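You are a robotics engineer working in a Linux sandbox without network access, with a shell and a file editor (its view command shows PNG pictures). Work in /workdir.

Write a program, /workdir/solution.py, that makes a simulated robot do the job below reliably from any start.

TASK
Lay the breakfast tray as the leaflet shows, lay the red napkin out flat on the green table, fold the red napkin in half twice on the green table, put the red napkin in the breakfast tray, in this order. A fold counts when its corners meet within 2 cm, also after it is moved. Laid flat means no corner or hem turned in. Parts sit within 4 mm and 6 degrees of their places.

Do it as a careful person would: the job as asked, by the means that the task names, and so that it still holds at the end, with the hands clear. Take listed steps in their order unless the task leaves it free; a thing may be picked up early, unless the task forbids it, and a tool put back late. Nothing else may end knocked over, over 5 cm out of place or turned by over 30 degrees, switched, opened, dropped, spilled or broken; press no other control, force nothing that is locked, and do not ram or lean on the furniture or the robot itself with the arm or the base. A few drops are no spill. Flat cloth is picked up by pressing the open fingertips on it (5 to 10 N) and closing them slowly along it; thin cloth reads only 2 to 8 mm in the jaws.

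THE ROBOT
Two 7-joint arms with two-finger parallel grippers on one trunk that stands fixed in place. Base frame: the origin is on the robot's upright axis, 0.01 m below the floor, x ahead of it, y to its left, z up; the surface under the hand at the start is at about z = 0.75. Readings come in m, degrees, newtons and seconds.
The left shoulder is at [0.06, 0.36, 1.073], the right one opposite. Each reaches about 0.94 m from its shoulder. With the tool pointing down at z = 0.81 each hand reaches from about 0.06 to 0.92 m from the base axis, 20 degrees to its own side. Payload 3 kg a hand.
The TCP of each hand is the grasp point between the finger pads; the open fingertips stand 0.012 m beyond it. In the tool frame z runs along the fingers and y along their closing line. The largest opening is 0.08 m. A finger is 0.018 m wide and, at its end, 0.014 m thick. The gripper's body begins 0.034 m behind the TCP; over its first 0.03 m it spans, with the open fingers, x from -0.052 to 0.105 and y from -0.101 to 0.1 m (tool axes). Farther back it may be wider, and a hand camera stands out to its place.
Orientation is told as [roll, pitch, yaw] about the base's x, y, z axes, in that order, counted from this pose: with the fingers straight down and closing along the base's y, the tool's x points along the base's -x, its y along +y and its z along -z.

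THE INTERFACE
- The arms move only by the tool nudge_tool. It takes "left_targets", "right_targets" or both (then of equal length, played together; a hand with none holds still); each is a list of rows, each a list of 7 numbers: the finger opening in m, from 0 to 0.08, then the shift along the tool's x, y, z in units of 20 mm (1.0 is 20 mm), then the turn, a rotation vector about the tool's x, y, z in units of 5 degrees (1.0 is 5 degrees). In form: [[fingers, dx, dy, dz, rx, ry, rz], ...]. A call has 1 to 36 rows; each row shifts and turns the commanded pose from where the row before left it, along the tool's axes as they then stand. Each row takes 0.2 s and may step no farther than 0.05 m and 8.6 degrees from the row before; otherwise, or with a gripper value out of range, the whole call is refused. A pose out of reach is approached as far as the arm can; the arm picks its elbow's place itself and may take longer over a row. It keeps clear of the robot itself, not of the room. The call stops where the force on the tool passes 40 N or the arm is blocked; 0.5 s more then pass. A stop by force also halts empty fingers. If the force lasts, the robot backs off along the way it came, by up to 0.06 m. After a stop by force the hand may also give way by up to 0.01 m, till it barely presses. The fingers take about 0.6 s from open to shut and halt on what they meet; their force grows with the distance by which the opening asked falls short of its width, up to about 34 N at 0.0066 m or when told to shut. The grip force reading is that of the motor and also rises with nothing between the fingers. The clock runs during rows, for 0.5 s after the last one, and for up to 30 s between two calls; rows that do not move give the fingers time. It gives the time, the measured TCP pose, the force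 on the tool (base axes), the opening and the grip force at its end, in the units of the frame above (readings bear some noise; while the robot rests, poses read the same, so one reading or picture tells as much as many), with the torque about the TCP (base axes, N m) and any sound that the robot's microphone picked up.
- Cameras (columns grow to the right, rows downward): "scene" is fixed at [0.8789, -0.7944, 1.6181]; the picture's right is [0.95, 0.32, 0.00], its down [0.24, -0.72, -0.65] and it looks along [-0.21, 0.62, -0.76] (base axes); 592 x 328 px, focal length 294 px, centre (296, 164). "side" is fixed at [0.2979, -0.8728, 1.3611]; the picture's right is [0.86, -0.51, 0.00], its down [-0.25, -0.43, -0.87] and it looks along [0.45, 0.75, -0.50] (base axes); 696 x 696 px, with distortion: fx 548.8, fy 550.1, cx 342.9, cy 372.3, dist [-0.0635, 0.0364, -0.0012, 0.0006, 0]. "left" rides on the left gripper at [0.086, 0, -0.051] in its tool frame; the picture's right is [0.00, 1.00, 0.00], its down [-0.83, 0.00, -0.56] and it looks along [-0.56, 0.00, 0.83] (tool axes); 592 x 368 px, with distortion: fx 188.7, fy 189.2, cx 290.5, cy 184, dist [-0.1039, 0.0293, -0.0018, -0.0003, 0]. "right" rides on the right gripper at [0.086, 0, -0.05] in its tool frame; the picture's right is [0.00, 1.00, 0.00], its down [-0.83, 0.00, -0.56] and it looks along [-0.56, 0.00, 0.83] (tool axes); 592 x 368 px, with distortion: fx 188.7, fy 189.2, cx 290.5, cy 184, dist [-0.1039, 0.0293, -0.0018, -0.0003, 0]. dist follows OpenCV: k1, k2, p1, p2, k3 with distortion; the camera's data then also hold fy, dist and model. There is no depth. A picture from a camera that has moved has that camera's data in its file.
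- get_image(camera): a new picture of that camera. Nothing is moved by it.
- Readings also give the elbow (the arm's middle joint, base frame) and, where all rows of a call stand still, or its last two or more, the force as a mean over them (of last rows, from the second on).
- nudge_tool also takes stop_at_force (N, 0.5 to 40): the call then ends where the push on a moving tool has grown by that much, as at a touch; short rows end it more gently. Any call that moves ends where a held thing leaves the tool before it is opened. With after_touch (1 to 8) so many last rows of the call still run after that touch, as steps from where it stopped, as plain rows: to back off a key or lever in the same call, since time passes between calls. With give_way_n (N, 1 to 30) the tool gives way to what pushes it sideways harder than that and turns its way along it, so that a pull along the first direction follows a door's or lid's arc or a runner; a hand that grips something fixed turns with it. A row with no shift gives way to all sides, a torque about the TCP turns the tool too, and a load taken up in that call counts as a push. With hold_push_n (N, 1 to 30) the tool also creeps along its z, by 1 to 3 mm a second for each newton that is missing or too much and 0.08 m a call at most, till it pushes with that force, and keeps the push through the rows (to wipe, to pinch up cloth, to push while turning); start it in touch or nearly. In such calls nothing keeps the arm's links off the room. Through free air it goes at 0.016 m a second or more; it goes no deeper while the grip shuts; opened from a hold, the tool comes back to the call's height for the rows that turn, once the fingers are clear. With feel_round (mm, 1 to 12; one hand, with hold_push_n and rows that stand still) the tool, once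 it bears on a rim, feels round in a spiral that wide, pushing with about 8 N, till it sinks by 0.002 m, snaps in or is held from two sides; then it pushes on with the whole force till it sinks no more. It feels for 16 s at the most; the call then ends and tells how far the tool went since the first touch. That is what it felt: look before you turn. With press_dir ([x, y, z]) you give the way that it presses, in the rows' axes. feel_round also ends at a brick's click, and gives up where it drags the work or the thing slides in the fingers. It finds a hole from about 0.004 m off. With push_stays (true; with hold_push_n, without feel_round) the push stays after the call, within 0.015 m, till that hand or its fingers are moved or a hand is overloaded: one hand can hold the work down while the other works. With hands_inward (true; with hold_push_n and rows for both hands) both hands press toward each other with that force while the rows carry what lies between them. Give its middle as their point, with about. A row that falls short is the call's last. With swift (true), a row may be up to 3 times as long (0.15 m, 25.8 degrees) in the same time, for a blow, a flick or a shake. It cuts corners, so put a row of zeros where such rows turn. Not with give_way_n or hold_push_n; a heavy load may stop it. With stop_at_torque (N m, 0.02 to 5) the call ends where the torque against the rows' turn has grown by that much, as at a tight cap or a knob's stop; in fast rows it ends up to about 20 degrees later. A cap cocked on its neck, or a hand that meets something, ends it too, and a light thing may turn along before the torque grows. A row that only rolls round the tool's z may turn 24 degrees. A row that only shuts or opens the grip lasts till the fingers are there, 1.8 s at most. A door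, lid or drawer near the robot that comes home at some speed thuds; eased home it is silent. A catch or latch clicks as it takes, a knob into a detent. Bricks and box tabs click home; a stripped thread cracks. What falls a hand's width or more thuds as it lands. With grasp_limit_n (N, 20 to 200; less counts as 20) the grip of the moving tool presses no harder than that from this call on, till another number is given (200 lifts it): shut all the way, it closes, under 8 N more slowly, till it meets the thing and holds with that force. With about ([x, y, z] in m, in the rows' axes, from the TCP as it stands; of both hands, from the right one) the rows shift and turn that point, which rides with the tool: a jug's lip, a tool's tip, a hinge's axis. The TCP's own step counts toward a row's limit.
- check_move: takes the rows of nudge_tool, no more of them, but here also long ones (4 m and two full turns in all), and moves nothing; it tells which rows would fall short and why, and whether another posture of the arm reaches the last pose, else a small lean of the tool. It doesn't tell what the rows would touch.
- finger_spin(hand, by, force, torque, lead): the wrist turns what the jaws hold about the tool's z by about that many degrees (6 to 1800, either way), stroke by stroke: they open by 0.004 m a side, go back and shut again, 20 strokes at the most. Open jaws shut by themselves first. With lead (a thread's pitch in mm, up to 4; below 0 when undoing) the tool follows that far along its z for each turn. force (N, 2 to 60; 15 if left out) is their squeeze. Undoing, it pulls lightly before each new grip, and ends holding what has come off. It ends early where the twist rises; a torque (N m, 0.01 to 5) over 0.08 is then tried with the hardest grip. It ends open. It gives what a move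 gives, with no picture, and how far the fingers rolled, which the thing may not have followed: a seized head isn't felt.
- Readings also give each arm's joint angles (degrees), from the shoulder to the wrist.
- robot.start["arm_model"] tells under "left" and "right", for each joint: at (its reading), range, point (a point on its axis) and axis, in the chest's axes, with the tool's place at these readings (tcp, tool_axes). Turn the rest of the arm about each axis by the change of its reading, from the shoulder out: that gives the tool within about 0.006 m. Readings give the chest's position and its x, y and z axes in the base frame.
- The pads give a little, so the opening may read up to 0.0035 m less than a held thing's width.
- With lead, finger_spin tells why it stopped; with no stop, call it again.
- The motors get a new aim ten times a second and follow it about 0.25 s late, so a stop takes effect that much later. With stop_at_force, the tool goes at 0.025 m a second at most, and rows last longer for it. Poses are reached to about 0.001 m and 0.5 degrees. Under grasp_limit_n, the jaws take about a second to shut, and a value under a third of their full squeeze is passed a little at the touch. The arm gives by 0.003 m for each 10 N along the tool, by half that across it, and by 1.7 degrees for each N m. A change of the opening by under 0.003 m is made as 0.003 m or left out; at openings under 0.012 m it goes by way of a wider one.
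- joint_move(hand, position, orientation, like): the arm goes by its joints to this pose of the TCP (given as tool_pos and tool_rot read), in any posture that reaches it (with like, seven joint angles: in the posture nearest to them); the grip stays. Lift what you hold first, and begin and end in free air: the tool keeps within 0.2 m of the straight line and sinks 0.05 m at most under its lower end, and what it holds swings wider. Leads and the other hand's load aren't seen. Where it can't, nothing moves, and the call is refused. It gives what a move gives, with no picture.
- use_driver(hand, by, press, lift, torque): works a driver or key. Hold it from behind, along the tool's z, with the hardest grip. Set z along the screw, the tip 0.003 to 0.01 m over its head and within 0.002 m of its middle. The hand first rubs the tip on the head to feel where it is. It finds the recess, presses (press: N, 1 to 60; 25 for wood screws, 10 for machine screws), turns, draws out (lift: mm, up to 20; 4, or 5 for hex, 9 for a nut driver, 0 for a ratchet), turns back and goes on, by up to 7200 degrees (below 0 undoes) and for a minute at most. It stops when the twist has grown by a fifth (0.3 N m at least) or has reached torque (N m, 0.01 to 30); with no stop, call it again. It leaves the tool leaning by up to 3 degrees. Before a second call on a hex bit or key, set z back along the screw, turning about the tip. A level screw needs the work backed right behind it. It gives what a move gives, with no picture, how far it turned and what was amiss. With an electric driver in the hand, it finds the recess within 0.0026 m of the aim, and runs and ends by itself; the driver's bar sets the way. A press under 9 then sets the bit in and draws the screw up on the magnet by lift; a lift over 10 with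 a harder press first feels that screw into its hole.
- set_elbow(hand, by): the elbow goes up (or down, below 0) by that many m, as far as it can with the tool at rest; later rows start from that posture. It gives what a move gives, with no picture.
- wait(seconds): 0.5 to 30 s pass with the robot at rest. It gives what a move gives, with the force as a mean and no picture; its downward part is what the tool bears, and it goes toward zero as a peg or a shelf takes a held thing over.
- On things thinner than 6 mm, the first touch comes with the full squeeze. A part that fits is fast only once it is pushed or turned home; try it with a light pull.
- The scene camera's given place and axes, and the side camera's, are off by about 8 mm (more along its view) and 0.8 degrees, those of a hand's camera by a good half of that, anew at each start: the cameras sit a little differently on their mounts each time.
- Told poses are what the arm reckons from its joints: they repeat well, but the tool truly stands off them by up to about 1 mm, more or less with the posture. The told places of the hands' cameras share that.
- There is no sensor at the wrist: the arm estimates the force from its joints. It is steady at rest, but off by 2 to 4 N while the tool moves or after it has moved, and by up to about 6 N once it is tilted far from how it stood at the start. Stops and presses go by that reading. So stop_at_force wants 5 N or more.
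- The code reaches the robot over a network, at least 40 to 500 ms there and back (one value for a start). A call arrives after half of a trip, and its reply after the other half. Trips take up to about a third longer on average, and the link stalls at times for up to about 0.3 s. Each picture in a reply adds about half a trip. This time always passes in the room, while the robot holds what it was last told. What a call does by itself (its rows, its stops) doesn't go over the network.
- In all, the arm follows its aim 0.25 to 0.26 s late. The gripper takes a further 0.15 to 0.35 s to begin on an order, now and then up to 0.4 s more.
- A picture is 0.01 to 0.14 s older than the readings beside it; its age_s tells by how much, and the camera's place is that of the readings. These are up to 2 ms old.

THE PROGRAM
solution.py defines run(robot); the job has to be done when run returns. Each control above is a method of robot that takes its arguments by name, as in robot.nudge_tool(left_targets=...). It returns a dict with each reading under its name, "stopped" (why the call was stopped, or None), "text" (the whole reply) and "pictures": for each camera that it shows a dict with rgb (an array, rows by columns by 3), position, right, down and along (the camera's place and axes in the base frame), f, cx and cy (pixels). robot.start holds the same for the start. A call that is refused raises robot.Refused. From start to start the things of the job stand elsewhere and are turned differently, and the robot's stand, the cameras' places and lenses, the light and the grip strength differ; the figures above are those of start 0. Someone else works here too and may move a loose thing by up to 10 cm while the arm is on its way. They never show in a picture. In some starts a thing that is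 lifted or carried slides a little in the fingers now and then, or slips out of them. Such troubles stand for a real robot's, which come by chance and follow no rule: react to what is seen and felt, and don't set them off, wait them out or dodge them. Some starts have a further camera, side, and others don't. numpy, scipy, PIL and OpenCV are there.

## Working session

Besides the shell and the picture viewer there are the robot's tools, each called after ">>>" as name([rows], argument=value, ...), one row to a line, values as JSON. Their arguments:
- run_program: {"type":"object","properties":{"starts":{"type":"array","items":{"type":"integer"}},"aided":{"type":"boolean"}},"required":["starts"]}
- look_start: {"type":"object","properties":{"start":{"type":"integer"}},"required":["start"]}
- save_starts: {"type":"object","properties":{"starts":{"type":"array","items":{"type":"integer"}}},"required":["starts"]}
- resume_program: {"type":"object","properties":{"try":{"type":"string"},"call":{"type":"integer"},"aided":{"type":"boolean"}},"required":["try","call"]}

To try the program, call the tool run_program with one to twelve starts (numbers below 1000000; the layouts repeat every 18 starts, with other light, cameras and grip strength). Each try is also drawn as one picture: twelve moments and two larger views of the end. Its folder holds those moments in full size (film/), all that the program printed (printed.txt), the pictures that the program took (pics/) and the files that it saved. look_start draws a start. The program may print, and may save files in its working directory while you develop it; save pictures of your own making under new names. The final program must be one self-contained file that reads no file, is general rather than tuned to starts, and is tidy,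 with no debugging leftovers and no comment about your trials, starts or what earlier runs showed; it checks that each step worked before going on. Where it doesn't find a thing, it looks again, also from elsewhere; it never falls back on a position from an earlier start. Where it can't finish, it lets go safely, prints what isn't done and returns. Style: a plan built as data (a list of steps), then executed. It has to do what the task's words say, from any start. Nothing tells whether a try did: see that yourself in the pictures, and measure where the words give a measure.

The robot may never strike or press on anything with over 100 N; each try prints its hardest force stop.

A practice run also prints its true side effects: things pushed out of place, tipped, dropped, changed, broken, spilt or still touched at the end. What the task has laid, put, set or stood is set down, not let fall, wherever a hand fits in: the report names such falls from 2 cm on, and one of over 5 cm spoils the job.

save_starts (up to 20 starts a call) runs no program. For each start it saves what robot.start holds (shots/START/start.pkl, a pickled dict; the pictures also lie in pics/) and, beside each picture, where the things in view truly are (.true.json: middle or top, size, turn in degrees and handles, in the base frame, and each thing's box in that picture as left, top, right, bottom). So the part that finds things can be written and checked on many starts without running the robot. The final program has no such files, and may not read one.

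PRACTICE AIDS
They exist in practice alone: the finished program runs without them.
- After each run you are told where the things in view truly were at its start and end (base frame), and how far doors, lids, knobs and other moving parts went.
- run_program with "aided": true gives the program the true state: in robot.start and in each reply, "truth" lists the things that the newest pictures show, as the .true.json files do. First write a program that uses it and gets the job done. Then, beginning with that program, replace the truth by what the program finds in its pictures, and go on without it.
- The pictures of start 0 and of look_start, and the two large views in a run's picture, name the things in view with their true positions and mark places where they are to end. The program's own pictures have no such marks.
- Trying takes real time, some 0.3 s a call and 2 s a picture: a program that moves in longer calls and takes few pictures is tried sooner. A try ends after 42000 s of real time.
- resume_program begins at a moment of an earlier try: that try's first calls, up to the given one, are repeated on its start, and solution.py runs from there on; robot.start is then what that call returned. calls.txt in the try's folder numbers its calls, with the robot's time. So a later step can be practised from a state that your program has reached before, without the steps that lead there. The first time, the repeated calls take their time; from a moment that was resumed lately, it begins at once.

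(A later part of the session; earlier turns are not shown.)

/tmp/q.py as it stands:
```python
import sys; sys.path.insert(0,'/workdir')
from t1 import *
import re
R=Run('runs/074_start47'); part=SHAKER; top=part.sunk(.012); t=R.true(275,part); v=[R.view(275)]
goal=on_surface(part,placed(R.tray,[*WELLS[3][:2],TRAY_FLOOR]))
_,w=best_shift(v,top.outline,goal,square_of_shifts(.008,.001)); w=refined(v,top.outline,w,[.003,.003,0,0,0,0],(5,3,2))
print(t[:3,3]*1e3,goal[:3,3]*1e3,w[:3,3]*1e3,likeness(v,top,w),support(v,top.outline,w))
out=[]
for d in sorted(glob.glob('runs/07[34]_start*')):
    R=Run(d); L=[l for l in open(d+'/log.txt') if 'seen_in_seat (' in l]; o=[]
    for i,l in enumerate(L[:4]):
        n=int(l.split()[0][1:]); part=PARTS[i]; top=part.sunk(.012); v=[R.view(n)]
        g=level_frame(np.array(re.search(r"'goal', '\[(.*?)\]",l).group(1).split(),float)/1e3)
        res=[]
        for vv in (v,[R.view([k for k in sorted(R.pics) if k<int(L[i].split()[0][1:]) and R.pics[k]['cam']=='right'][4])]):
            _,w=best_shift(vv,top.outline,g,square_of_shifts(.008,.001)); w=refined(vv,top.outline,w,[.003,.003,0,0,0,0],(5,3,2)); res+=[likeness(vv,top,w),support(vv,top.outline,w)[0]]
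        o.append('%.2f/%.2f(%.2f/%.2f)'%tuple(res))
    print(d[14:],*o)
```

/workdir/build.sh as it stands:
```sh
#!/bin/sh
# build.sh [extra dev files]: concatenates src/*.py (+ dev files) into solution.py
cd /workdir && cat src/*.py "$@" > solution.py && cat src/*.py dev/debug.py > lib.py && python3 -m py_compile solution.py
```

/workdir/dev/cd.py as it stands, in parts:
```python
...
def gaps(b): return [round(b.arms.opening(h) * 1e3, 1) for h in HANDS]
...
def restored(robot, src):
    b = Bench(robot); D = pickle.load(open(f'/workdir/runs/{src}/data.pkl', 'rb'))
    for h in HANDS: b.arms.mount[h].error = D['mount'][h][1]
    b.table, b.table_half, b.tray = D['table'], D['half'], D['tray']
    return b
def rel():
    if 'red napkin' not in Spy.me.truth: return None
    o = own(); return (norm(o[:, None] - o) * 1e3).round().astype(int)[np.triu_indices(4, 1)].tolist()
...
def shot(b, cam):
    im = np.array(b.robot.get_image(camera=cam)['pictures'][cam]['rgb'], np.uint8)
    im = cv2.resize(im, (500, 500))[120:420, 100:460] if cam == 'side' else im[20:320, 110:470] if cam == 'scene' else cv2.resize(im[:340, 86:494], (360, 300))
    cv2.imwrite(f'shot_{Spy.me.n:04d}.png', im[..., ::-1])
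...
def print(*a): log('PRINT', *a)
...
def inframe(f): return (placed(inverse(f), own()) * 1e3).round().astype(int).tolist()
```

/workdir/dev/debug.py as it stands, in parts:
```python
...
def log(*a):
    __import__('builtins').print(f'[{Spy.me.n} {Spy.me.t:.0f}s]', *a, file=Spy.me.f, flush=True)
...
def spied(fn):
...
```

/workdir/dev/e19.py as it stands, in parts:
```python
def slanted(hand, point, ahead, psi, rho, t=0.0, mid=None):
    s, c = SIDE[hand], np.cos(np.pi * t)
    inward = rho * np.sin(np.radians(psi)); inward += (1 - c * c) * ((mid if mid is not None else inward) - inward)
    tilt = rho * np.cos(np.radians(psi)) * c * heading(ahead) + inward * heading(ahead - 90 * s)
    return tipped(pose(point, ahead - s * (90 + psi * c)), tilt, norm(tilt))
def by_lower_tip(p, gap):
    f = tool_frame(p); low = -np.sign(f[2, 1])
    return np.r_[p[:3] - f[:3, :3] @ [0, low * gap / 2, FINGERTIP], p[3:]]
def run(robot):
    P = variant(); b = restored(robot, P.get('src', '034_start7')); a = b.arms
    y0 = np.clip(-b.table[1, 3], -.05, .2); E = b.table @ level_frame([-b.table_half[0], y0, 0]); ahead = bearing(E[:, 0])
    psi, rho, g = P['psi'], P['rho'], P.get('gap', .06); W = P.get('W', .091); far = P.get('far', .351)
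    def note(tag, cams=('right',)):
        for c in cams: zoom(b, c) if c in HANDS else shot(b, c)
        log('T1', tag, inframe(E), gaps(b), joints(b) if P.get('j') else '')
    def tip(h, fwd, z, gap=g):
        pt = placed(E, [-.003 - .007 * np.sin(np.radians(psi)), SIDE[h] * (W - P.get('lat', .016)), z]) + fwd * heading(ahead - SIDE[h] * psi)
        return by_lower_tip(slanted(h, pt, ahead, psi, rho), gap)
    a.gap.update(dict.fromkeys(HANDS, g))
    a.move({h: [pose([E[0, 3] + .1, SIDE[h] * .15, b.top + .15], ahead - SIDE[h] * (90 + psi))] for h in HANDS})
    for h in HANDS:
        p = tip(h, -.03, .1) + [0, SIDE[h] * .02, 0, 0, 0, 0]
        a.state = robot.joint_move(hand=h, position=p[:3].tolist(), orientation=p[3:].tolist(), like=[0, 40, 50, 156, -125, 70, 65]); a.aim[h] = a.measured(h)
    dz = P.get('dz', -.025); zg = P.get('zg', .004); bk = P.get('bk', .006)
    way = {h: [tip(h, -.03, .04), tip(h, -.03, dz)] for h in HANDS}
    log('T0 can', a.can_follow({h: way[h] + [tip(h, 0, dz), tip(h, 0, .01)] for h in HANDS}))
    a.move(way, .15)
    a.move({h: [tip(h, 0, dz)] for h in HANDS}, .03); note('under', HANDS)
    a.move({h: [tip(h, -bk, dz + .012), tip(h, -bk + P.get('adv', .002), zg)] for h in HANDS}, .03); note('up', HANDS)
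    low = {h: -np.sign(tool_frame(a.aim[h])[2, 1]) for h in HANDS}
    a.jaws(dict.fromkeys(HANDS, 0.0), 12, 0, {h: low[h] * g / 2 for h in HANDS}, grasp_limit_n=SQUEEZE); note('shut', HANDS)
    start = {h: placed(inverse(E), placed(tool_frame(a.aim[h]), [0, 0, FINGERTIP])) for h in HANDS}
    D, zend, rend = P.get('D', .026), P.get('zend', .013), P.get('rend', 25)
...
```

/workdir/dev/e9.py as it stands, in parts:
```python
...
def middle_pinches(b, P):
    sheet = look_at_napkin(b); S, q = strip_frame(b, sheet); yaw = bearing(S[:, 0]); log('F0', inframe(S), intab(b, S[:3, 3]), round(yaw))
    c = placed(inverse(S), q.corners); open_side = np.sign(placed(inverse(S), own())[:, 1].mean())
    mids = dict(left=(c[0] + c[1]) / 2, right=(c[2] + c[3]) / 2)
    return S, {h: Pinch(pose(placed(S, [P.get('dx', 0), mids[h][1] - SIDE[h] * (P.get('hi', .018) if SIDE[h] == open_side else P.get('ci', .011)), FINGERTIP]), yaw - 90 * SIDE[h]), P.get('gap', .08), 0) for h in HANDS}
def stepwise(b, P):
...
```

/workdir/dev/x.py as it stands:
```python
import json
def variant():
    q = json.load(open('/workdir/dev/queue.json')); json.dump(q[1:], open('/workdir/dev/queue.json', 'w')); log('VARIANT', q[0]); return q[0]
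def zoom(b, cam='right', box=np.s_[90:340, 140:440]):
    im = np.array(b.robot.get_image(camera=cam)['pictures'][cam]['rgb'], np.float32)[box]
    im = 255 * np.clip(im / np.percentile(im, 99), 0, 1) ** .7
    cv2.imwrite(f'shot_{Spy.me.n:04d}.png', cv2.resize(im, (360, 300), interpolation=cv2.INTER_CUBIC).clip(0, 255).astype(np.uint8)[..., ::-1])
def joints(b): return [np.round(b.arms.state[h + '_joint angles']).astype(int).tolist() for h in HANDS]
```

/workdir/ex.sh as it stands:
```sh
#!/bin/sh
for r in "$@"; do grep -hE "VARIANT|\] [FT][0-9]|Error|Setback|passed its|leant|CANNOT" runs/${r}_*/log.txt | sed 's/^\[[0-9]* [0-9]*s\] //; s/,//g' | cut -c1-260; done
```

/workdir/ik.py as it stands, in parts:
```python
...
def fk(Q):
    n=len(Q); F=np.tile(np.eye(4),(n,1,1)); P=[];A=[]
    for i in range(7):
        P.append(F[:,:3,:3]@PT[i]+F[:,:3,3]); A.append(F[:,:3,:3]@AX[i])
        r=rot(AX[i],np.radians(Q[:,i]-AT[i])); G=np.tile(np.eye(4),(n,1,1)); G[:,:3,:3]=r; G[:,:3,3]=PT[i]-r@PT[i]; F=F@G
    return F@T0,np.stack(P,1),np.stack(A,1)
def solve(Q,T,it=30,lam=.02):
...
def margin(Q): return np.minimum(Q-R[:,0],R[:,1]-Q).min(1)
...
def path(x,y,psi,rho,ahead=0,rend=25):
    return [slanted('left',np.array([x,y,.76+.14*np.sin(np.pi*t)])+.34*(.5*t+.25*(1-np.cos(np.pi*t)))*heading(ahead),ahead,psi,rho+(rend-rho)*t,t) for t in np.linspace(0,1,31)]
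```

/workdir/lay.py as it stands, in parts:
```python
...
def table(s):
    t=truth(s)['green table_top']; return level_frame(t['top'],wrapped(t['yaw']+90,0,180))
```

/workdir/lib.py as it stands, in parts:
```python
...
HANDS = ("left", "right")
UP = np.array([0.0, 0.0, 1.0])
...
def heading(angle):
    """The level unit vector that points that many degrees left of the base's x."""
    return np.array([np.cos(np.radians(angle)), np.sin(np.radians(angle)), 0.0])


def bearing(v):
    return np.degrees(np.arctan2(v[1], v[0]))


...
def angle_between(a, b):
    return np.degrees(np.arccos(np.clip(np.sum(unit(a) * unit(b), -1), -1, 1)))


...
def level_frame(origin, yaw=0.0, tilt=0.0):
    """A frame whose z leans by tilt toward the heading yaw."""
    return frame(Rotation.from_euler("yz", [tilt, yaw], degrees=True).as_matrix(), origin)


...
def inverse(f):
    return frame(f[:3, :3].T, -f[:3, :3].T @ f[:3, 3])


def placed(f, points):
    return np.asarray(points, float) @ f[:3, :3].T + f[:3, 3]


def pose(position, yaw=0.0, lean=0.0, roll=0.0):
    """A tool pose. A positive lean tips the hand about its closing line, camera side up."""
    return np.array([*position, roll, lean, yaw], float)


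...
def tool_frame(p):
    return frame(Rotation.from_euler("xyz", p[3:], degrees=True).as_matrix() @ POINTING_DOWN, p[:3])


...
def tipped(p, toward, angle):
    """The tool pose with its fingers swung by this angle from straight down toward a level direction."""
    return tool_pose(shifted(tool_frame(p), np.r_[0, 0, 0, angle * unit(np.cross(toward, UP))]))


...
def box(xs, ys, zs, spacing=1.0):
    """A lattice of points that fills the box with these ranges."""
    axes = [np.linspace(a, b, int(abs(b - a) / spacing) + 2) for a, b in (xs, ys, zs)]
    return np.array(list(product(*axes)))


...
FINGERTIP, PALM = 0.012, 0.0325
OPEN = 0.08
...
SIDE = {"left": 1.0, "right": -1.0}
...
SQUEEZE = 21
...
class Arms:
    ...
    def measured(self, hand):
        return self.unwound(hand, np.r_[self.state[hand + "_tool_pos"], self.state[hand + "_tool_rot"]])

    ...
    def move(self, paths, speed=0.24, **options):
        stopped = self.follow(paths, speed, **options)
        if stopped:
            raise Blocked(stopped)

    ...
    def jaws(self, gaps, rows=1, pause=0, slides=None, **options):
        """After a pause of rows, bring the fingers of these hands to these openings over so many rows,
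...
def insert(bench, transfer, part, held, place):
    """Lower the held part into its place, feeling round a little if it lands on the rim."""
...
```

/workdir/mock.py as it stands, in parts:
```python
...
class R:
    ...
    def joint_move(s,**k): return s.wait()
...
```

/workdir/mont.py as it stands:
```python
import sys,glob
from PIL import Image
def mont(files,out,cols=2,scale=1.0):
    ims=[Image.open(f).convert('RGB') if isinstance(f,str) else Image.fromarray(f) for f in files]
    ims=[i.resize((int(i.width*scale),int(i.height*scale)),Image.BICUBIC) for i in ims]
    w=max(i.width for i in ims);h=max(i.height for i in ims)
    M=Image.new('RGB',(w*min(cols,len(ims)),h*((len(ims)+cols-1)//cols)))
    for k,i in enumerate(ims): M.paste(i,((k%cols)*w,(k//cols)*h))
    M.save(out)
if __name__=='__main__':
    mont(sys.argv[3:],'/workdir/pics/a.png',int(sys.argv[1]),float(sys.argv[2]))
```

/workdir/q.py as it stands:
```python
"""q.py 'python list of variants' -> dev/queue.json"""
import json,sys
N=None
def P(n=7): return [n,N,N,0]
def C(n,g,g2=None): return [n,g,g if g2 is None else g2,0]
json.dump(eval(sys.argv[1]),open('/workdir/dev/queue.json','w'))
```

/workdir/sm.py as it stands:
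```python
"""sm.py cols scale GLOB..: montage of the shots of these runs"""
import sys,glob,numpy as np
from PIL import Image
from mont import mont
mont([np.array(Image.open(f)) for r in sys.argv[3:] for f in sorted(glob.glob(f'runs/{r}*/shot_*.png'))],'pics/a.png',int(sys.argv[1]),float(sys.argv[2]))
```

>>> resume_program(try="121_start7", call=385, aided=true)

```text
start 7: the program ran to its end; ended at 746 s after 9 calls; force stops 0; side effects: none; picture: runs/123_start7/film.png
truly, at the start (base frame, m): blue juice glass middle [0.682, 0.247, 0.79], turned -34.0 degrees; white egg cup middle [0.599, 0.129, 0.775], turned 44.0 degrees; small honey jar middle [0.743, 0.006, 0.772], turned -94.0 degrees; salt shaker middle [0.455, 0.145, 0.781], turned -88.0 degrees; white egg middle [0.517, 0.248, 0.768], turned 46.0 degrees; red napkin middle [0.606, -0.141, 0.769], its own corners [[0.62, -0.041, 0.756], [0.515, -0.115, 0.753], [0.532, -0.257, 0.749], [0.705, -0.144, 0.749]], 31% lying open; green table top [0.658, -0.129, 0.749], turned -88.0 degrees; breakfast tray top [0.488, -0.461, 0.755], turned -88.0 degrees; egg rest middle [0.391, 0.27, 0.756], turned -88.0 degrees; breakfast tray middle [0.522, -0.46, 0.758], turned -88.0 degrees
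truly, at the end (base frame, m): blue juice glass middle [0.638, -0.375, 0.796], turned -35.0 degrees; white egg cup middle [0.641, -0.434, 0.781], turned -61.0 degrees; small honey jar middle [0.644, -0.491, 0.778], turned -49.0 degrees; salt shaker middle [0.646, -0.544, 0.787], turned -43.0 degrees; white egg middle [0.641, -0.434, 0.819], turned -148.0 degrees; red napkin middle [0.467, -0.011, 0.749], its own corners [[0.296, -0.104, 0.737], [0.656, -0.086, 0.749], [0.658, -0.09, 0.75], [0.29, -0.105, 0.739]], 51% lying open; green table top [0.658, -0.129, 0.749], turned -88.0 degrees; breakfast tray top [0.488, -0.462, 0.755], turned -88.0 degrees; egg rest middle [0.391, 0.27, 0.756], turned -88.0 degrees
    ~~^^^^^
  File "solution.py", line 2501, in run
    a.move(way, .15)
    ~~~~~~^^^^^^^^^^
  File "solution.py", line 784, in move
    raise Blocked(stopped)
<run_path>.Blocked: the arm fell short
```

```bash
cd /workdir; ./ex.sh 123; python3 sm.py 5 .85 123
```

```text
VARIANT {'psi': 10 'rho': 45 'j': 1 'rend': 20}
CANNOT left hand would fall short: row 4 (row 4: the arm would meet the robot's body; short by 0.018 m and 0.0 degrees; another posture of the arm reaches the last pose) right hand would fall short: row 4 (row 4: the arm would meet the robot's body; short by 0
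T0 can FalseTraceback (most recent call last):
  File "/workdir/sm.py", line 5, in <module>
    mont([np.array(Image.open(f)) for r in sys.argv[3:] for f in sorted(glob.glob(f'runs/{r}*/shot_*.png'))],'pics/a.png',int(sys.argv[1]),float(sys.argv[2]))
    ~~~~^^^^^^^^^^^^^^^^^^^^^^^^^^^^^^^^^^^^^^^^^^^^^^^^^^^^^^^^^^^^^^^^^^^^^^^^^^^^^^^^^^^^^^^^^^^^^^^^^^^^^^^^^^^^^^^^^^^^^^^^^^^^^^^^^^^^^^^^^^^^^^^^^^^^^^
  File "/workdir/mont.py", line 6, in mont
    w=max(i.width for i in ims);h=max(i.height for i in ims)
ValueError: max() iterable argument is empty
```

View /workdir/pics/a.png

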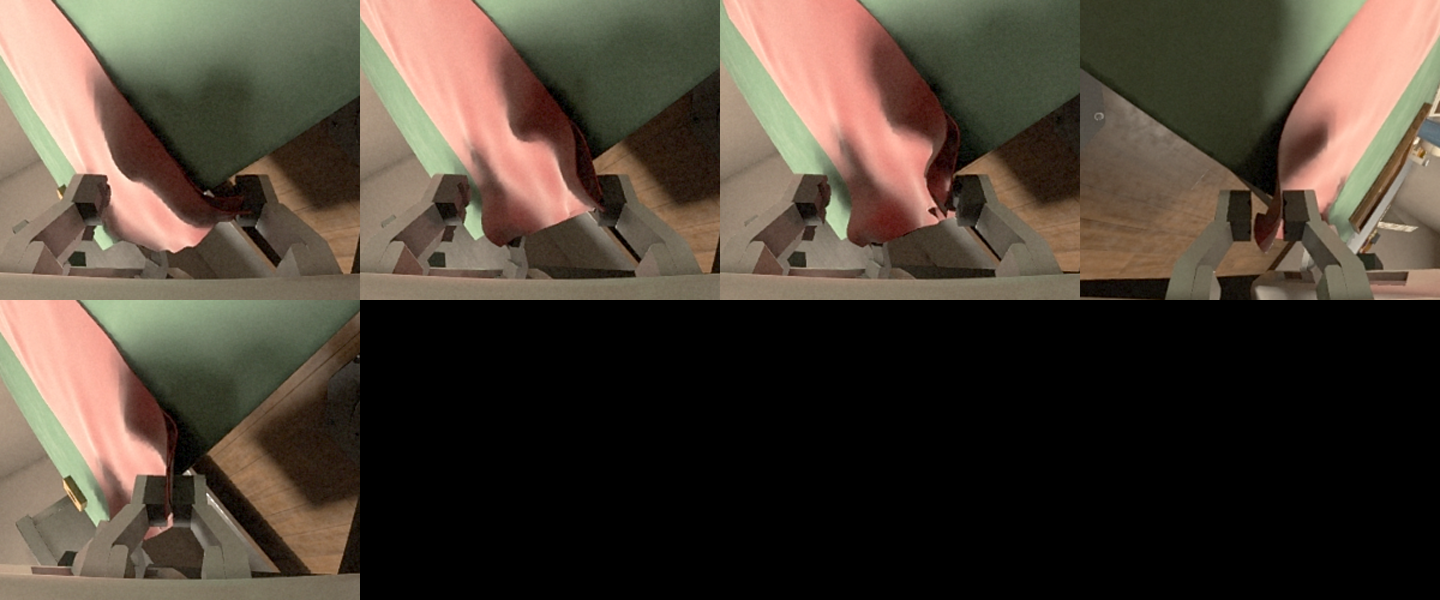

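```bash
cd /workdir && cat > /tmp/e.py <<'E'
import sys; sys.path.insert(0,'/workdir'); from ed import *
f='dev/e19.py'
sub(f,"""        return by_lower_tip(slanted(h, pt, ahead, psi, rho), gap)
""","""        for r in range(rho, -1, -1):
            p = by_lower_tip(slanted(h, pt, ahead, psi, r), gap); B = placed(tool_frame(p), box((-0.019, 0.019), (-0.104, 0.104), (-0.07, -0.034), 0.008))
            if np.maximum(B[:, 0] - P.get('slab', .17), B[:, 2] - P.get('slabz', .747)).min() > 0: break
        if h == 'left': log('T0 rho', fwd, z, r)
        return p
""")
sub(f,"P.get('gap', .06)","P.get('gap', .08)")
sub(f,"[tip(h, -.03, .04), tip(h, -.03, dz)]","[tip(h, -.028, .04), tip(h, -.028, .015), tip(h, -.028, -.005), tip(h, -.02, dz + .003)]")
sub(f,"P.get('dz', -.025)","P.get('dz', -.023)")
E
python3 /tmp/e.py; ./build.sh dev/debug.py dev/cd.py dev/x.py dev/e19.py; python3 q.py "[dict(psi=10,rho=45,j=1,rend=20)]"
```

```text
(no output)
```

>>> resume_program(try="121_start7", call=385, aided=true)

```text
start 7: the program ran to its end; ended at 767 s after 31 calls; force stops 0; side effects: none; picture: runs/124_start7/film.png
truly, at the start (base frame, m): blue juice glass middle [0.682, 0.247, 0.79], turned -34.0 degrees; white egg cup middle [0.599, 0.129, 0.775], turned 44.0 degrees; small honey jar middle [0.743, 0.006, 0.772], turned -94.0 degrees; salt shaker middle [0.455, 0.145, 0.781], turned -88.0 degrees; white egg middle [0.517, 0.248, 0.768], turned 46.0 degrees; red napkin middle [0.606, -0.141, 0.769], its own corners [[0.62, -0.041, 0.756], [0.515, -0.115, 0.753], [0.532, -0.257, 0.749], [0.705, -0.144, 0.749]], 31% lying open; green table top [0.658, -0.129, 0.749], turned -88.0 degrees; breakfast tray top [0.488, -0.461, 0.755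], turned -88.0 degrees; egg rest middle [0.391, 0.27, 0.756], turned -88.0 degrees; breakfast tray middle [0.522, -0.46, 0.758], turned -88.0 degrees
truly, at the end (base frame, m): blue juice glass middle [0.638, -0.375, 0.796], turned -35.0 degrees; white egg cup middle [0.641, -0.434, 0.781], turned -61.0 degrees; small honey jar middle [0.644, -0.491, 0.778], turned -49.0 degrees; salt shaker middle [0.646, -0.544, 0.787], turned -43.0 degrees; white egg middle [0.641, -0.434, 0.819], turned -148.0 degrees; red napkin middle [0.567, -0.004, 0.751], its own corners [[0.642, -0.096, 0.756], [0.651, -0.087, 0.749], [0.653, -0.091, 0.75], [0.653, -0.093, 0.755]], 26% lying open; green table top [0.658, -0.129, 0.749], turned -88.0 degrees; breakfast tray top [0.488, -0.462, 0.755], turned -88.0 degrees; egg rest middle [0.391, 0.27, 0.756], turned -88.0 degrees; breakfast tray leaflet middle [0.874, -0.341, 0.881], turned -84.0 degrees; breakfast tray middle [0.522, -0.46, 0.758], turned -88.0 degrees
```

```bash
cd /workdir; ./ex.sh 124; python3 sm.py 5 .85 124
```

```text
VARIANT {'psi': 10 'rho': 45 'j': 1 'rend': 20}
T0 rho -0.03 0.1 45
T0 rho -0.028 0.04 45
T0 rho -0.028 0.015 45
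T0 rho -0.028 -0.005 45
T0 rho -0.02 -0.02 45
T0 rho 0 -0.023 45
T0 rho 0 0.01 45
T0 can True
T0 rho 0 -0.023 45
T1 under [[-7 -90 -13] [350 -86 0] [352 -90 1] [-15 -90 -10]] [79.4 80.0] [[35 22 21 152 -123 46 75] [35 20 17 155 -133 45 79]]
T0 rho -0.006 -0.011 45
T0 rho -0.004 0.004 45
T1 up [[-13 -90 12] [350 -86 0] [352 -90 1] [-15 -89 17]] [79.4 80.0] [[35 16 22 155 -120 43 73] [35 14 18 158 -130 41 76]]
T1 shut [[-14 -90 12] [347 -84 0] [349 -88 1] [-19 -90 18]] [15.0 2.4] [[37 21 23 155 -121 48 77] [37 19 19 159 -130 48 81]]
T0 can True
T1 apex [[159 -87 161] [347 -84 0] [348 -88 1] [159 -86 167]] [15.0 2.1] [[14 5 22 140 5 31 -57] [20 4 14 141 6 32 -64]]
T1 down [[326 -88 24] [345 -87 0] [347 -91 1] [329 -87 29]] [15.0 2.4] [[0 53 28 90 -13 59 -48] [19 49 6 88 6 60 -63]]
T1 open [[325 -91 26] [345 -87 0] [347 -91 1] [328 -88 31]] [30.4 29.7] [[-3 52 32 93 -16 58 -45] [19 47 6 91 6 59 -62]]
T1 off [[336 -95 7] [345 -87 0] [347 -91 1] [347 -93 6]] [30.1 29.7] [[-2 56 31 84 -16 63 -47] [18 52 6 81 6 64 -63]]
T2 [[336 -95 7] [345 -87 0] [347 -91 1] [347 -93 6]] [15 13 11 5 9 5]
```

View /workdir/pics/a.png

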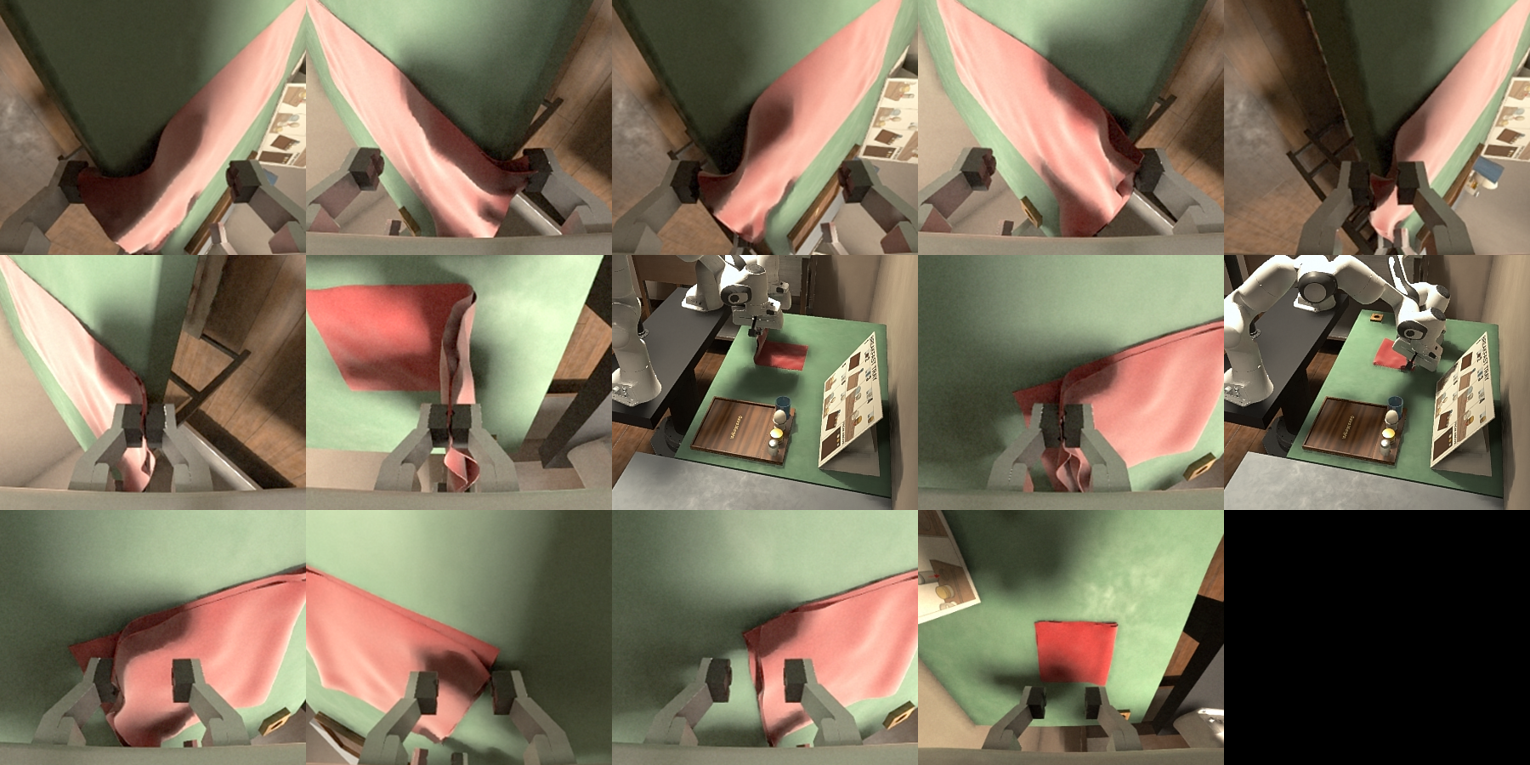

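```bash
cd /workdir
cat > /tmp/k1.py <<'E'
import sys; sys.path.insert(0,'/workdir')
from ik import *
def best(x,y,psi,rho,z=.765):
    p=slanted('left',np.array([x,y,z]),0,psi,rho); T=tool_frame(p)
    Q=np.array([[a,b,c,156,-120,60,70] for a,b,c in ((-30,60,60),(0,40,50),(20,20,30),(40,15,15),(60,10,0),(30,-10,30),(0,0,50))],float)
    Q,e=solve(Q,T,50); _,P,_=fk(Q); m=np.where((e<1e-3)&(P[:,2:6,2].min(1)>.84),margin(Q),-1); i=m.argmax()
    return int(m[i]),Q[i].round().astype(int)
for y in (.0,.075,.12,.165,.21,.26):
  for psi in (-15,0,15):
    print(y,psi,' | '.join(' '.join('%2d'%best(x,y,psi,rho)[0] for rho in (20,30,45,60,70)) for x in (.21,.26,.30,.35,.42)))
for x in (.21,.26,.3,.35): print(best(x,.165,0,45),best(x,.075,0,60))
E
OMP_NUM_THREADS=1 python3 /tmp/k1.py
```

```text
0.0 -15 27 27 30 35 35 | 29 30 31 35 37 | 32 32 33 36 38 | 36 36 36 38 40 | 44 43 43 43 44
0.0 0 25 25 26 28 31 | 28 28 28 29 31 | 31 31 30 30 32 | 35 35 34 33 34 | 42 43 41 39 38
0.0 15 25 25 23 23 24 | 29 28 25 24 25 | 32 31 28 26 26 | 36 36 32 29 28 | 43 44 31 27 27
0.075 -15 16 16 18 23 27 | 19 19 20 23 27 | 23 22 23 25 27 | 27 27 27 28 30 | 35 35 34 33 34
0.075 0 16 15 15 17 20 | 20 19 17 18 20 | 24 22 20 20 21 | 29 28 24 23 24 | 36 36 32 29 29
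0.075 15 17 15 12 12 14 | 22 19 15 13 14 | 26 23 18 15 16 | 32 29 23 19 18 | 37 35 20 18 20
0.12 -15 11 11 12 16 21 | 15 14 14 17 20 | 19 18 17 19 21 | 24 23 21 22 24 | 31 31 29 28 29
0.12 0 12 10  9 11 14 | 16 14 11 12 14 | 20 18 14 14 15 | 26 24 19 17 18 | 35 33 28 24 24
0.12 15 13 10  6  6  9 | 18 14  9  7  9 | 23 18 12 10 10 | 27 23 17 14 13 | 36 29 13 11 14
0.165 -15  7  6  6 10 15 | 12 10  9 11 15 | 16 14 12 13 16 | 22 19 17 17 18 | 30 29 25 23 24
0.165 0  8  5  3  6  9 | 13  9  6  7  9 | 18 14  9  8 10 | 24 20 15 12 13 | 34 29 23 20 19
0.165 15  8  4  0  1  4 | 14  9  3  2  4 | 18 13  7  4  5 | 23 18 10  9  8 | 33 23  6  4  8
0.21 -15  3  1  1  5  9 |  9  6  4  6  9 | 13 10  7  8 11 | 20 17 13 12 13 | 30 27 22 19 19
0.21 0  4  0  0  1  5 | 10  5  1  1  4 | 15 10  5  4  5 | 20 17 11  8  8 | 30 24 16 16 15
0.21 15  4  0 -1 -1  0 |  9  5  0  0  0 | 14  8  3  0  1 | 19 11  0  4  4 | 28 21  0  0  2
0.26 -15  0  0 -1  0  4 |  6  2  0  1  4 | 12  7  3  3  6 | 19 14  9  7  9 | 27 24 19 15 15
0.26 0  0 -1 -1 -1  0 |  6  1 -1 -1  0 | 10  6  0  0  1 | 17 12  7  3  4 | 26 18  6  9 11
0.26 15 -1 -1 -1 -1 -1 |  4 -1 -1 -1 -1 |  9  3 -1 -1 -1 | 14  8 -1  0  0 | 23 15 -1 -1  0
(3, array([  64,   13,    7,  170, -111,   48,   94])) (17, array([ 72,  25,  14, 156, -95,  66,  90]))
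(6, array([  58,   14,    1,  167, -122,   46,   92])) (18, array([  67,   24,    9,  155, -104,   64,   88]))
(9, array([  54,   15,   -3,  164, -128,   44,   90])) (20, array([  64,   25,    6,  154, -110,   62,   87]))
(15, array([  50,   17,   -6,  159, -135,   41,   88])) (23, array([  59,   26,    1,  151, -117,   59,   86]))
```

```bash
cd /workdir && cat > dev/e19.py <<'E'
def slanted(hand, point, ahead, rho, psi=0):
    return tipped(pose(point, ahead - SIDE[hand] * (90 + psi)), heading(ahead - SIDE[hand] * psi), rho)
def by_pad(hand, p, gap, depth, finger):
    return np.r_[p[:3] - tool_frame(p)[:3, :3] @ [0, finger * SIDE[hand] * gap / 2, FINGERTIP - depth], p[3:]]
def run(robot):
    P = variant(); b = restored(robot, P.get('src', '034_start7')); a = b.arms
    y0 = P.get('y0', np.clip(-b.table[1, 3], -.05, .2)); E = b.table @ level_frame([-b.table_half[0], y0, 0]); ahead = bearing(E[:, 0])
    g = OPEN; W = P.get('W', .091); far = P.get('far', .351); D = P.get('D', .016); lat = P.get('lat', .016)
    def note(tag, cams=HANDS, off=0):
        for c in cams: zoom(b, c, np.s_[190:315, int(215 - off * SIDE[c]):int(365 - off * SIDE[c])]) if c in HANDS else shot(b, c)
        log('T1', tag, inframe(E), gaps(b), joints(b) if P.get('j') else '')
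    def pad(h, x, z, rho):
        pt = placed(E, [x / 1e3, SIDE[h] * (W - lat), z / 1e3])
        for r in range(rho, -1, -1):
            p = by_pad(h, slanted(h, pt, ahead, r), g, D, -1); B = placed(tool_frame(p), box((-0.019, 0.019), (-0.104, 0.104), (-0.07, -0.034), 0.008))
            if np.maximum(B[:, 0] - P.get('slab', .17), B[:, 2] - P.get('slabz', .747)).min() > 0: break
        if h == 'left' and r < rho: log('T0 rho', x, z, r)
        return p
    a.gap.update(dict.fromkeys(HANDS, g))
    a.move({h: [pose(placed(E, [.1, SIDE[h] * max(W, .15), .15]), ahead - SIDE[h] * 90)] for h in HANDS})
    for h in HANDS:
        p = pad(h, -30, 110, 45) + [0, SIDE[h] * .02 * (W < .1), 0, 0, 0, 0]
        a.state = robot.joint_move(hand=h, position=p[:3].tolist(), orientation=p[3:].tolist(), like=[10, 30, 40, 156, -120, 60, 70]); a.aim[h] = a.measured(h)
    for k, leg in enumerate(P['legs']):
        a.move({h: [pad(h, *w) for w in leg] for h in HANDS}, .03 if k else .12)
        if k: note('leg', off=75)
    a.jaws(dict.fromkeys(HANDS, 0.0), 12, 0, {h: -SIDE[h] * g / 2 for h in HANDS}, grasp_limit_n=SQUEEZE); note('shut')
    if P.get('stop'): return
    start = {h: placed(inverse(E), placed(tool_frame(a.aim[h]), [0, 0, FINGERTIP])) for h in HANDS}; rho = {h: angle_between(tool_frame(a.aim[h])[:3, 2], -UP) for h in HANDS}
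    zend, rend = P.get('zend', .011), P.get('rend', 20)
    def arc(h, t):
        x0, x1 = start[h][0], far - D - P.get('more', .004); k = P.get('round', .4)
        u = k * (1 - np.cos(np.pi * t)) / 2 + (1 - k) * t; v = k * np.sin(np.pi * t) + (1 - k) * (1 - abs(2 * t - 1))
        base = start[h][2] + (zend - start[h][2]) * t
        pt = placed(E, [x0 + (x1 - x0) * u, start[h][1] + SIDE[h] * P.get('taut', 0) * min(4 * t, 1), base + (P.get('apex', .15) - base) * v])
        return by_pad(h, slanted(h, pt, ahead, np.interp(t, (0, .35, .7, 1), (rho[h], 0, 0, -rend))), 0, 0, 0)
    ts = np.linspace(0, 1, 17)
    a.move({h: [arc(h, t) for t in ts[1:9]] for h in HANDS}, .08); note('apex', ('right',))
    a.move({h: [arc(h, t) for t in ts[9:]] for h in HANDS}, .08); note('down')
    g2 = .03
    a.jaws(dict.fromkeys(HANDS, g2), 5, 0, {h: SIDE[h] * g2 / 2 for h in HANDS}); note('open', ())
    a.move({h: [a.aim[h] + np.r_[P.get('off', .035) * heading(ahead), 0, 0, 0]] for h in HANDS}, .04); note('off', ('right',))
    a.move({h: [pose(a.aim[h][:3] + [-.08, SIDE[h] * .05, .2], -SIDE[h] * 90)] for h in HANDS}, .2)
    log('T2', inframe(E), rel())
run = spied(run)
E
./build.sh dev/debug.py dev/cd.py dev/x.py dev/e19.py; python3 q.py "[dict(stop=1,legs=[[(-45,40,45),(-42,-10,45),(-30,-20,45),(-15,-20,45)],[(-15,-12,45)],[(-22,0,50)],[(-19,15,55)],[(-12,30,60)]]), dict(stop=1,slab=.25,slabz=.752,legs=[[(-45,40,45),(-35,10,45),(-30,-10,45)],[(-12,-10,45)],[(-17,2,50)],[(-15,15,55)],[(-9,30,60)]])]"
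```

```text
(no output)
```

>>> resume_program(try="121_start7", call=385, aided=true)

```text
start 7: the program ran to its end; ended at 755 s after 22 calls; force stops 0; side effects: red napkin is still touched; picture: runs/125_start7/film.png
truly, at the start (base frame, m): blue juice glass middle [0.682, 0.247, 0.79], turned -34.0 degrees; white egg cup middle [0.599, 0.129, 0.775], turned 44.0 degrees; small honey jar middle [0.743, 0.006, 0.772], turned -94.0 degrees; salt shaker middle [0.455, 0.145, 0.781], turned -88.0 degrees; white egg middle [0.517, 0.248, 0.768], turned 46.0 degrees; red napkin middle [0.606, -0.141, 0.769], its own corners [[0.62, -0.041, 0.756], [0.515, -0.115, 0.753], [0.532, -0.257, 0.749], [0.705, -0.144, 0.749]], 31% lying open; green table top [0.658, -0.129, 0.749], turned -88.0 degrees; breakfast tray top [0.488, -0.461, 0.755], turned -88.0 degrees; egg rest middle [0.391, 0.27, 0.756], turned -88.0 degrees; breakfast tray middle [0.522, -0.46, 0.758], turned -88.0 degrees
truly, at the end (base frame, m): blue juice glass middle [0.638, -0.375, 0.796], turned -35.0 degrees; white egg cup middle [0.641, -0.434, 0.781], turned -61.0 degrees; small honey jar middle [0.644, -0.491, 0.778], turned -49.0 degrees; salt shaker middle [0.646, -0.544, 0.787], turned -43.0 degrees; white egg middle [0.641, -0.434, 0.819], turned -148.0 degrees; red napkin middle [0.468, -0.011, 0.752], its own corners [[0.304, -0.098, 0.783], [0.656, -0.086, 0.749], [0.658, -0.09, 0.75], [0.305, -0.096, 0.786]], 50% lying open; green table top [0.658, -0.129, 0.749], turned -88.0 degrees; breakfast tray top [0.488, -0.462, 0.755], turned -88.0 degrees; egg rest middle [0.391, 0.27, 0.756], turned -88.0 degrees; breakfast tray middle [0.522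, -0.46, 0.758], turned -88.0 degrees
```

>>> resume_program(try="121_start7", call=385, aided=true)

```text
start 7: the program ran to its end; ended at 745 s after 7 calls; force stops 1, the hardest at 131 N; side effects: red napkin is still touched; picture: runs/126_start7/film.png
truly, at the start (base frame, m): blue juice glass middle [0.682, 0.247, 0.79], turned -34.0 degrees; white egg cup middle [0.599, 0.129, 0.775], turned 44.0 degrees; small honey jar middle [0.743, 0.006, 0.772], turned -94.0 degrees; salt shaker middle [0.455, 0.145, 0.781], turned -88.0 degrees; white egg middle [0.517, 0.248, 0.768], turned 46.0 degrees; red napkin middle [0.606, -0.141, 0.769], its own corners [[0.62, -0.041, 0.756], [0.515, -0.115, 0.753], [0.532, -0.257, 0.749], [0.705, -0.144, 0.749]], 31% lying open; green table top [0.658, -0.129, 0.749], turned -88.0 degrees; breakfast tray top [0.488, -0.461, 0.755], turned -88.0 degrees; egg rest middle [0.391, 0.27, 0.756], turned -88.0 degrees; breakfast tray middle [0.522, -0.46, 0.758], turned -88.0 degrees
truly, at the end (base frame, m): blue juice glass middle [0.638, -0.375, 0.796], turned -35.0 degrees; white egg cup middle [0.641, -0.434, 0.781], turned -61.0 degrees; small honey jar middle [0.644, -0.491, 0.778], turned -49.0 degrees; salt shaker middle [0.646, -0.544, 0.787], turned -43.0 degrees; white egg middle [0.641, -0.434, 0.819], turned -148.0 degrees; red napkin middle [0.468, -0.011, 0.749], its own corners [[0.296, -0.105, 0.741], [0.656, -0.086, 0.749], [0.658, -0.09, 0.75], [0.292, -0.105, 0.742]], 51% lying open; green table top [0.658, -0.129, 0.749], turned -88.0 degrees; breakfast tray top [0.488, -0.462, 0.755], turned -88.0 degrees; egg rest middle [0.391, 0.27, 0.756], turned -88.0 degrees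; breakfast tray middle [0.522, -0.46, 0.758], turned -88.0 degrees
e Blocked(stopped)
<run_path>.Blocked: stopped in row 8 (left hand): the force on the tool passed its limit at 131 N (the readings are from after the stop); the commanded pose is now the measured one
```

```bash
cd /workdir; ./ex.sh 125 126; python3 - <<'E'
import glob,numpy as np
from PIL import Image
from mont import mont
ims=[]
for r in ('125','126'):
    f=sorted(glob.glob(f'runs/{r}*/shot_*.png')); ims+=[np.array(Image.open(x)) for x in f[::2]+f[1::2]]
mont(ims,'pics/a.png',5,.8)
E
```

```text
VARIANT {'stop': 1 'legs': [[[-45 40 45] [-42 -10 45] [-30 -20 45] [-15 -20 45]] [[-15 -12 45]] [[-22 0 50]] [[-19 15 55]] [[-12 30 60]]]}
T0 rho -42 -10 40
T1 leg [[-11 -91 -11] [350 -86 0] [352 -90 1] [-16 -91 -10]] [79.4 80.0] 
T1 leg [[-15 -91 -7] [350 -86 0] [352 -90 1] [-18 -91 -3]] [79.4 80.0] 
T1 leg [[-14 -91 12] [350 -86 0] [352 -90 1] [-15 -90 18]] [79.4 80.0] 
T1 leg [[-7 -87 29] [350 -86 0] [352 -90 1] [-4 -85 38]] [79.4 80.0] 
T1 shut [[-2 -85 34] [350 -86 0] [352 -90 1] [-1 -83 37]] [13.6 13.6] 
VARIANT {'stop': 1 'slab': 0.25 'slabz': 0.752 'legs': [[[-45 40 45] [-35 10 45] [-30 -10 45]] [[-12 -10 45]] [[-17 2 50]] [[-15 15 55]] [[-9 30 60]]]}
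T0 rho -35 10 30
T0 rho -30 -10 14
  ! nudge_tool ['stopped in row 8 (left hand): the force on the tool passed its limit at 131 N (the readings are from after the stop); the commanded pose is now the measured one']
<run_path>.Blocked: stopped in row 8 (left hand): the force on the tool passed its limit at 131 N (the readings are from after the stop); the commanded pose is now the measured one
```

View /workdir/pics/a.png

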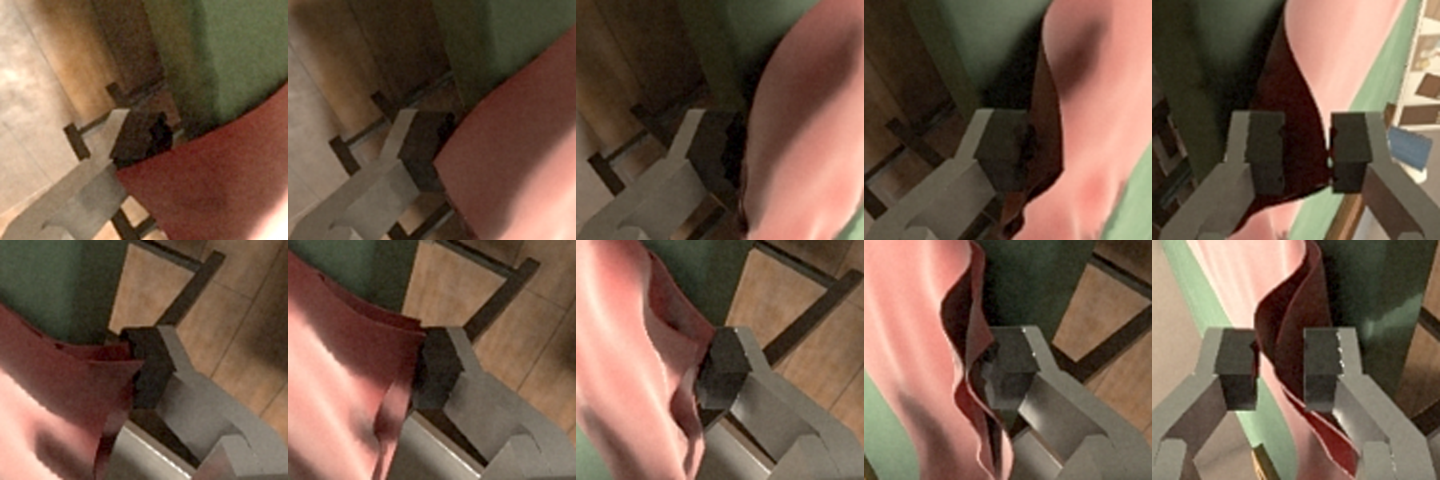

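```bash
cd /workdir
cat > /tmp/e.py <<'E'
import sys; sys.path.insert(0,'/workdir'); from ed import *
f='dev/e19.py'
sub(f,"""        if h == 'left' and r < rho: log('T0 rho', x, z, r)
        return p
""","""        if placed(tool_frame(p), [0, SIDE[h] * g / 2, FINGERTIP])[2] < b.top + .005: return pad(h, x, z + 1, rho)
        if h == 'left' and r < rho: log('T0 rho', x, z, r)
        return p
""")
sub(f,"if k: note('leg', off=75)","if k == len(P['legs']) - 1: note('leg', off=75)")
E
python3 /tmp/e.py; ./build.sh dev/debug.py dev/cd.py dev/x.py dev/e19.py; python3 q.py "[dict(lat=.02,D=.018,legs=[[(-45,40,45),(-42,-10,45),(-30,-20,45),(-17,-20,45)],[(-17,-12,45),(-22,0,50),(-21,10,55)]]), dict(lat=.02,slab=.25,slabz=.752,legs=[[(-45,40,45),(-35,10,45),(-30,-10,45)],[(-12,-10,45),(-17,4,50),(-16,17,55)]])]"
```

```text
(no output)
```

>>> resume_program(try="121_start7", call=385, aided=true)

```text
start 7: the program ran to its end; ended at 766 s after 22 calls; force stops 0; side effects: none; picture: runs/127_start7/film.png
truly, at the start (base frame, m): blue juice glass middle [0.682, 0.247, 0.79], turned -34.0 degrees; white egg cup middle [0.599, 0.129, 0.775], turned 44.0 degrees; small honey jar middle [0.743, 0.006, 0.772], turned -94.0 degrees; salt shaker middle [0.455, 0.145, 0.781], turned -88.0 degrees; white egg middle [0.517, 0.248, 0.768], turned 46.0 degrees; red napkin middle [0.606, -0.141, 0.769], its own corners [[0.62, -0.041, 0.756], [0.515, -0.115, 0.753], [0.532, -0.257, 0.749], [0.705, -0.144, 0.749]], 31% lying open; green table top [0.658, -0.129, 0.749], turned -88.0 degrees; breakfast tray top [0.488, -0.461, 0.755], turned -88.0 degrees; egg rest middle [0.391, 0.27, 0.756], turned -88.0 degrees; breakfast tray middle [0.522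, -0.46, 0.758], turned -88.0 degrees
truly, at the end (base frame, m): blue juice glass middle [0.638, -0.375, 0.796], turned -35.0 degrees; white egg cup middle [0.641, -0.434, 0.781], turned -61.0 degrees; small honey jar middle [0.644, -0.491, 0.778], turned -49.0 degrees; salt shaker middle [0.646, -0.544, 0.787], turned -43.0 degrees; white egg middle [0.641, -0.434, 0.819], turned -148.0 degrees; red napkin middle [0.52, -0.006, 0.75], its own corners [[0.342, -0.1, 0.749], [0.707, -0.085, 0.749], [0.711, -0.088, 0.75], [0.339, -0.098, 0.749]], 51% lying open; green table top [0.658, -0.129, 0.749], turned -88.0 degrees; breakfast tray top [0.488, -0.462, 0.755], turned -88.0 degrees; egg rest middle [0.391, 0.27, 0.756], turned -88.0 degrees; breakfast tray leaflet middle [0.874, -0.341, 0.881], turned -84.0 degrees; breakfast tray middle [0.522, -0.46, 0.758], turned -88.0 degrees
```

>>> resume_program(try="121_start7", call=385, aided=true)

```text
start 7: the program ran to its end; ended at 769 s after 22 calls; force stops 0; side effects: none; picture: runs/128_start7/film.png
truly, at the start (base frame, m): blue juice glass middle [0.682, 0.247, 0.79], turned -34.0 degrees; white egg cup middle [0.599, 0.129, 0.775], turned 44.0 degrees; small honey jar middle [0.743, 0.006, 0.772], turned -94.0 degrees; salt shaker middle [0.455, 0.145, 0.781], turned -88.0 degrees; white egg middle [0.517, 0.248, 0.768], turned 46.0 degrees; red napkin middle [0.606, -0.141, 0.769], its own corners [[0.62, -0.041, 0.756], [0.515, -0.115, 0.753], [0.532, -0.257, 0.749], [0.705, -0.144, 0.749]], 31% lying open; green table top [0.658, -0.129, 0.749], turned -88.0 degrees; breakfast tray top [0.488, -0.461, 0.755], turned -88.0 degrees; egg rest middle [0.391, 0.27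, 0.756], turned -88.0 degrees; breakfast tray middle [0.522, -0.46, 0.758], turned -88.0 degrees
truly, at the end (base frame, m): blue juice glass middle [0.638, -0.375, 0.796], turned -35.0 degrees; white egg cup middle [0.641, -0.434, 0.781], turned -61.0 degrees; small honey jar middle [0.644, -0.491, 0.778], turned -49.0 degrees; salt shaker middle [0.646, -0.544, 0.787], turned -43.0 degrees; white egg middle [0.641, -0.434, 0.819], turned -148.0 degrees; red napkin middle [0.565, 0.001, 0.752], its own corners [[0.655, -0.092, 0.753], [0.644, -0.073, 0.749], [0.646, -0.076, 0.75], [0.669, -0.087, 0.752]], 28% lying open; green table top [0.658, -0.129, 0.749], turned -88.0 degrees; breakfast tray top [0.488, -0.462, 0.755], turned -88.0 degrees; egg rest middle [0.391, 0.27, 0.756], turned -88.0 degrees; breakfast tray leaflet middle [0.874, -0.341, 0.881], turned -84.0 degrees; breakfast tray middle [0.522, -0.46, 0.758], turned -88.0 degrees
```

```bash
cd /workdir; ./ex.sh 127 128; python3 sm.py 8 .55 127 128
```

```text
VARIANT {'lat': 0.02 'D': 0.018 'legs': [[[-45 40 45] [-42 -10 45] [-30 -20 45] [-17 -20 45]] [[-17 -12 45] [-22 0 50] [-21 10 55]]]}
T0 rho -42 -10 39
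T1 leg [[-15 -91 4] [350 -86 0] [352 -90 1] [-17 -91 9]] [79.4 80.0] 
T1 shut [[-15 -91 4] [350 -86 0] [352 -90 1] [-17 -91 10]] [39.5 42.3] 
T1 apex [[-11 -91 -11] [350 -86 0] [352 -90 1] [-16 -90 -9]] [0.0 0.0] 
T1 down [[-11 -91 -11] [350 -86 0] [352 -90 1] [-16 -90 -9]] [0.0 0.0] 
T1 open [[1 -89 0] [368 -85 0] [371 -89 0] [-2 -87 0]] [28.7 28.7] 
T1 off [[36 -88 0] [403 -85 0] [407 -89 0] [33 -86 0]] [28.7 28.7] 
T2 [[36 -88 0] [401 -87 0] [405 -90 1] [33 -86 0]] [365 369 4 5 368 372]
VARIANT {'lat': 0.02 'slab': 0.25 'slabz': 0.752 'legs': [[[-45 40 45] [-35 10 45] [-30 -10 45]] [[-12 -10 45] [-17 4 50] [-16 17 55]]]}
T0 rho -35 10 30
T0 rho -30 -4 19
T0 rho -12 -4 19
T0 rho -17 4 25
T0 rho -16 17 36
T1 leg [[-10 -88 11] [350 -86 0] [352 -90 1] [-13 -86 22]] [79.4 80.0] 
T1 shut [[-14 -87 15] [334 -71 0] [336 -75 1] [-19 -87 25]] [3.5 3.8] 
T1 apex [[162 -87 160] [334 -71 0] [336 -75 1] [163 -87 170]] [3.5 2.4] 
T1 down [[335 -86 24] [338 -70 0] [341 -74 0] [339 -86 33]] [3.5 2.4] 
T1 open [[346 -91 16] [339 -71 0] [341 -76 1] [356 -86 20]] [26.2 25.2] 
T1 off [[349 -92 4] [339 -72 0] [341 -76 1] [363 -87 2]] [25.5 25.5] 
T2 [[349 -92 4] [339 -72 0] [341 -76 1] [363 -87 3]] [22 19 15 4 29 26]
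```

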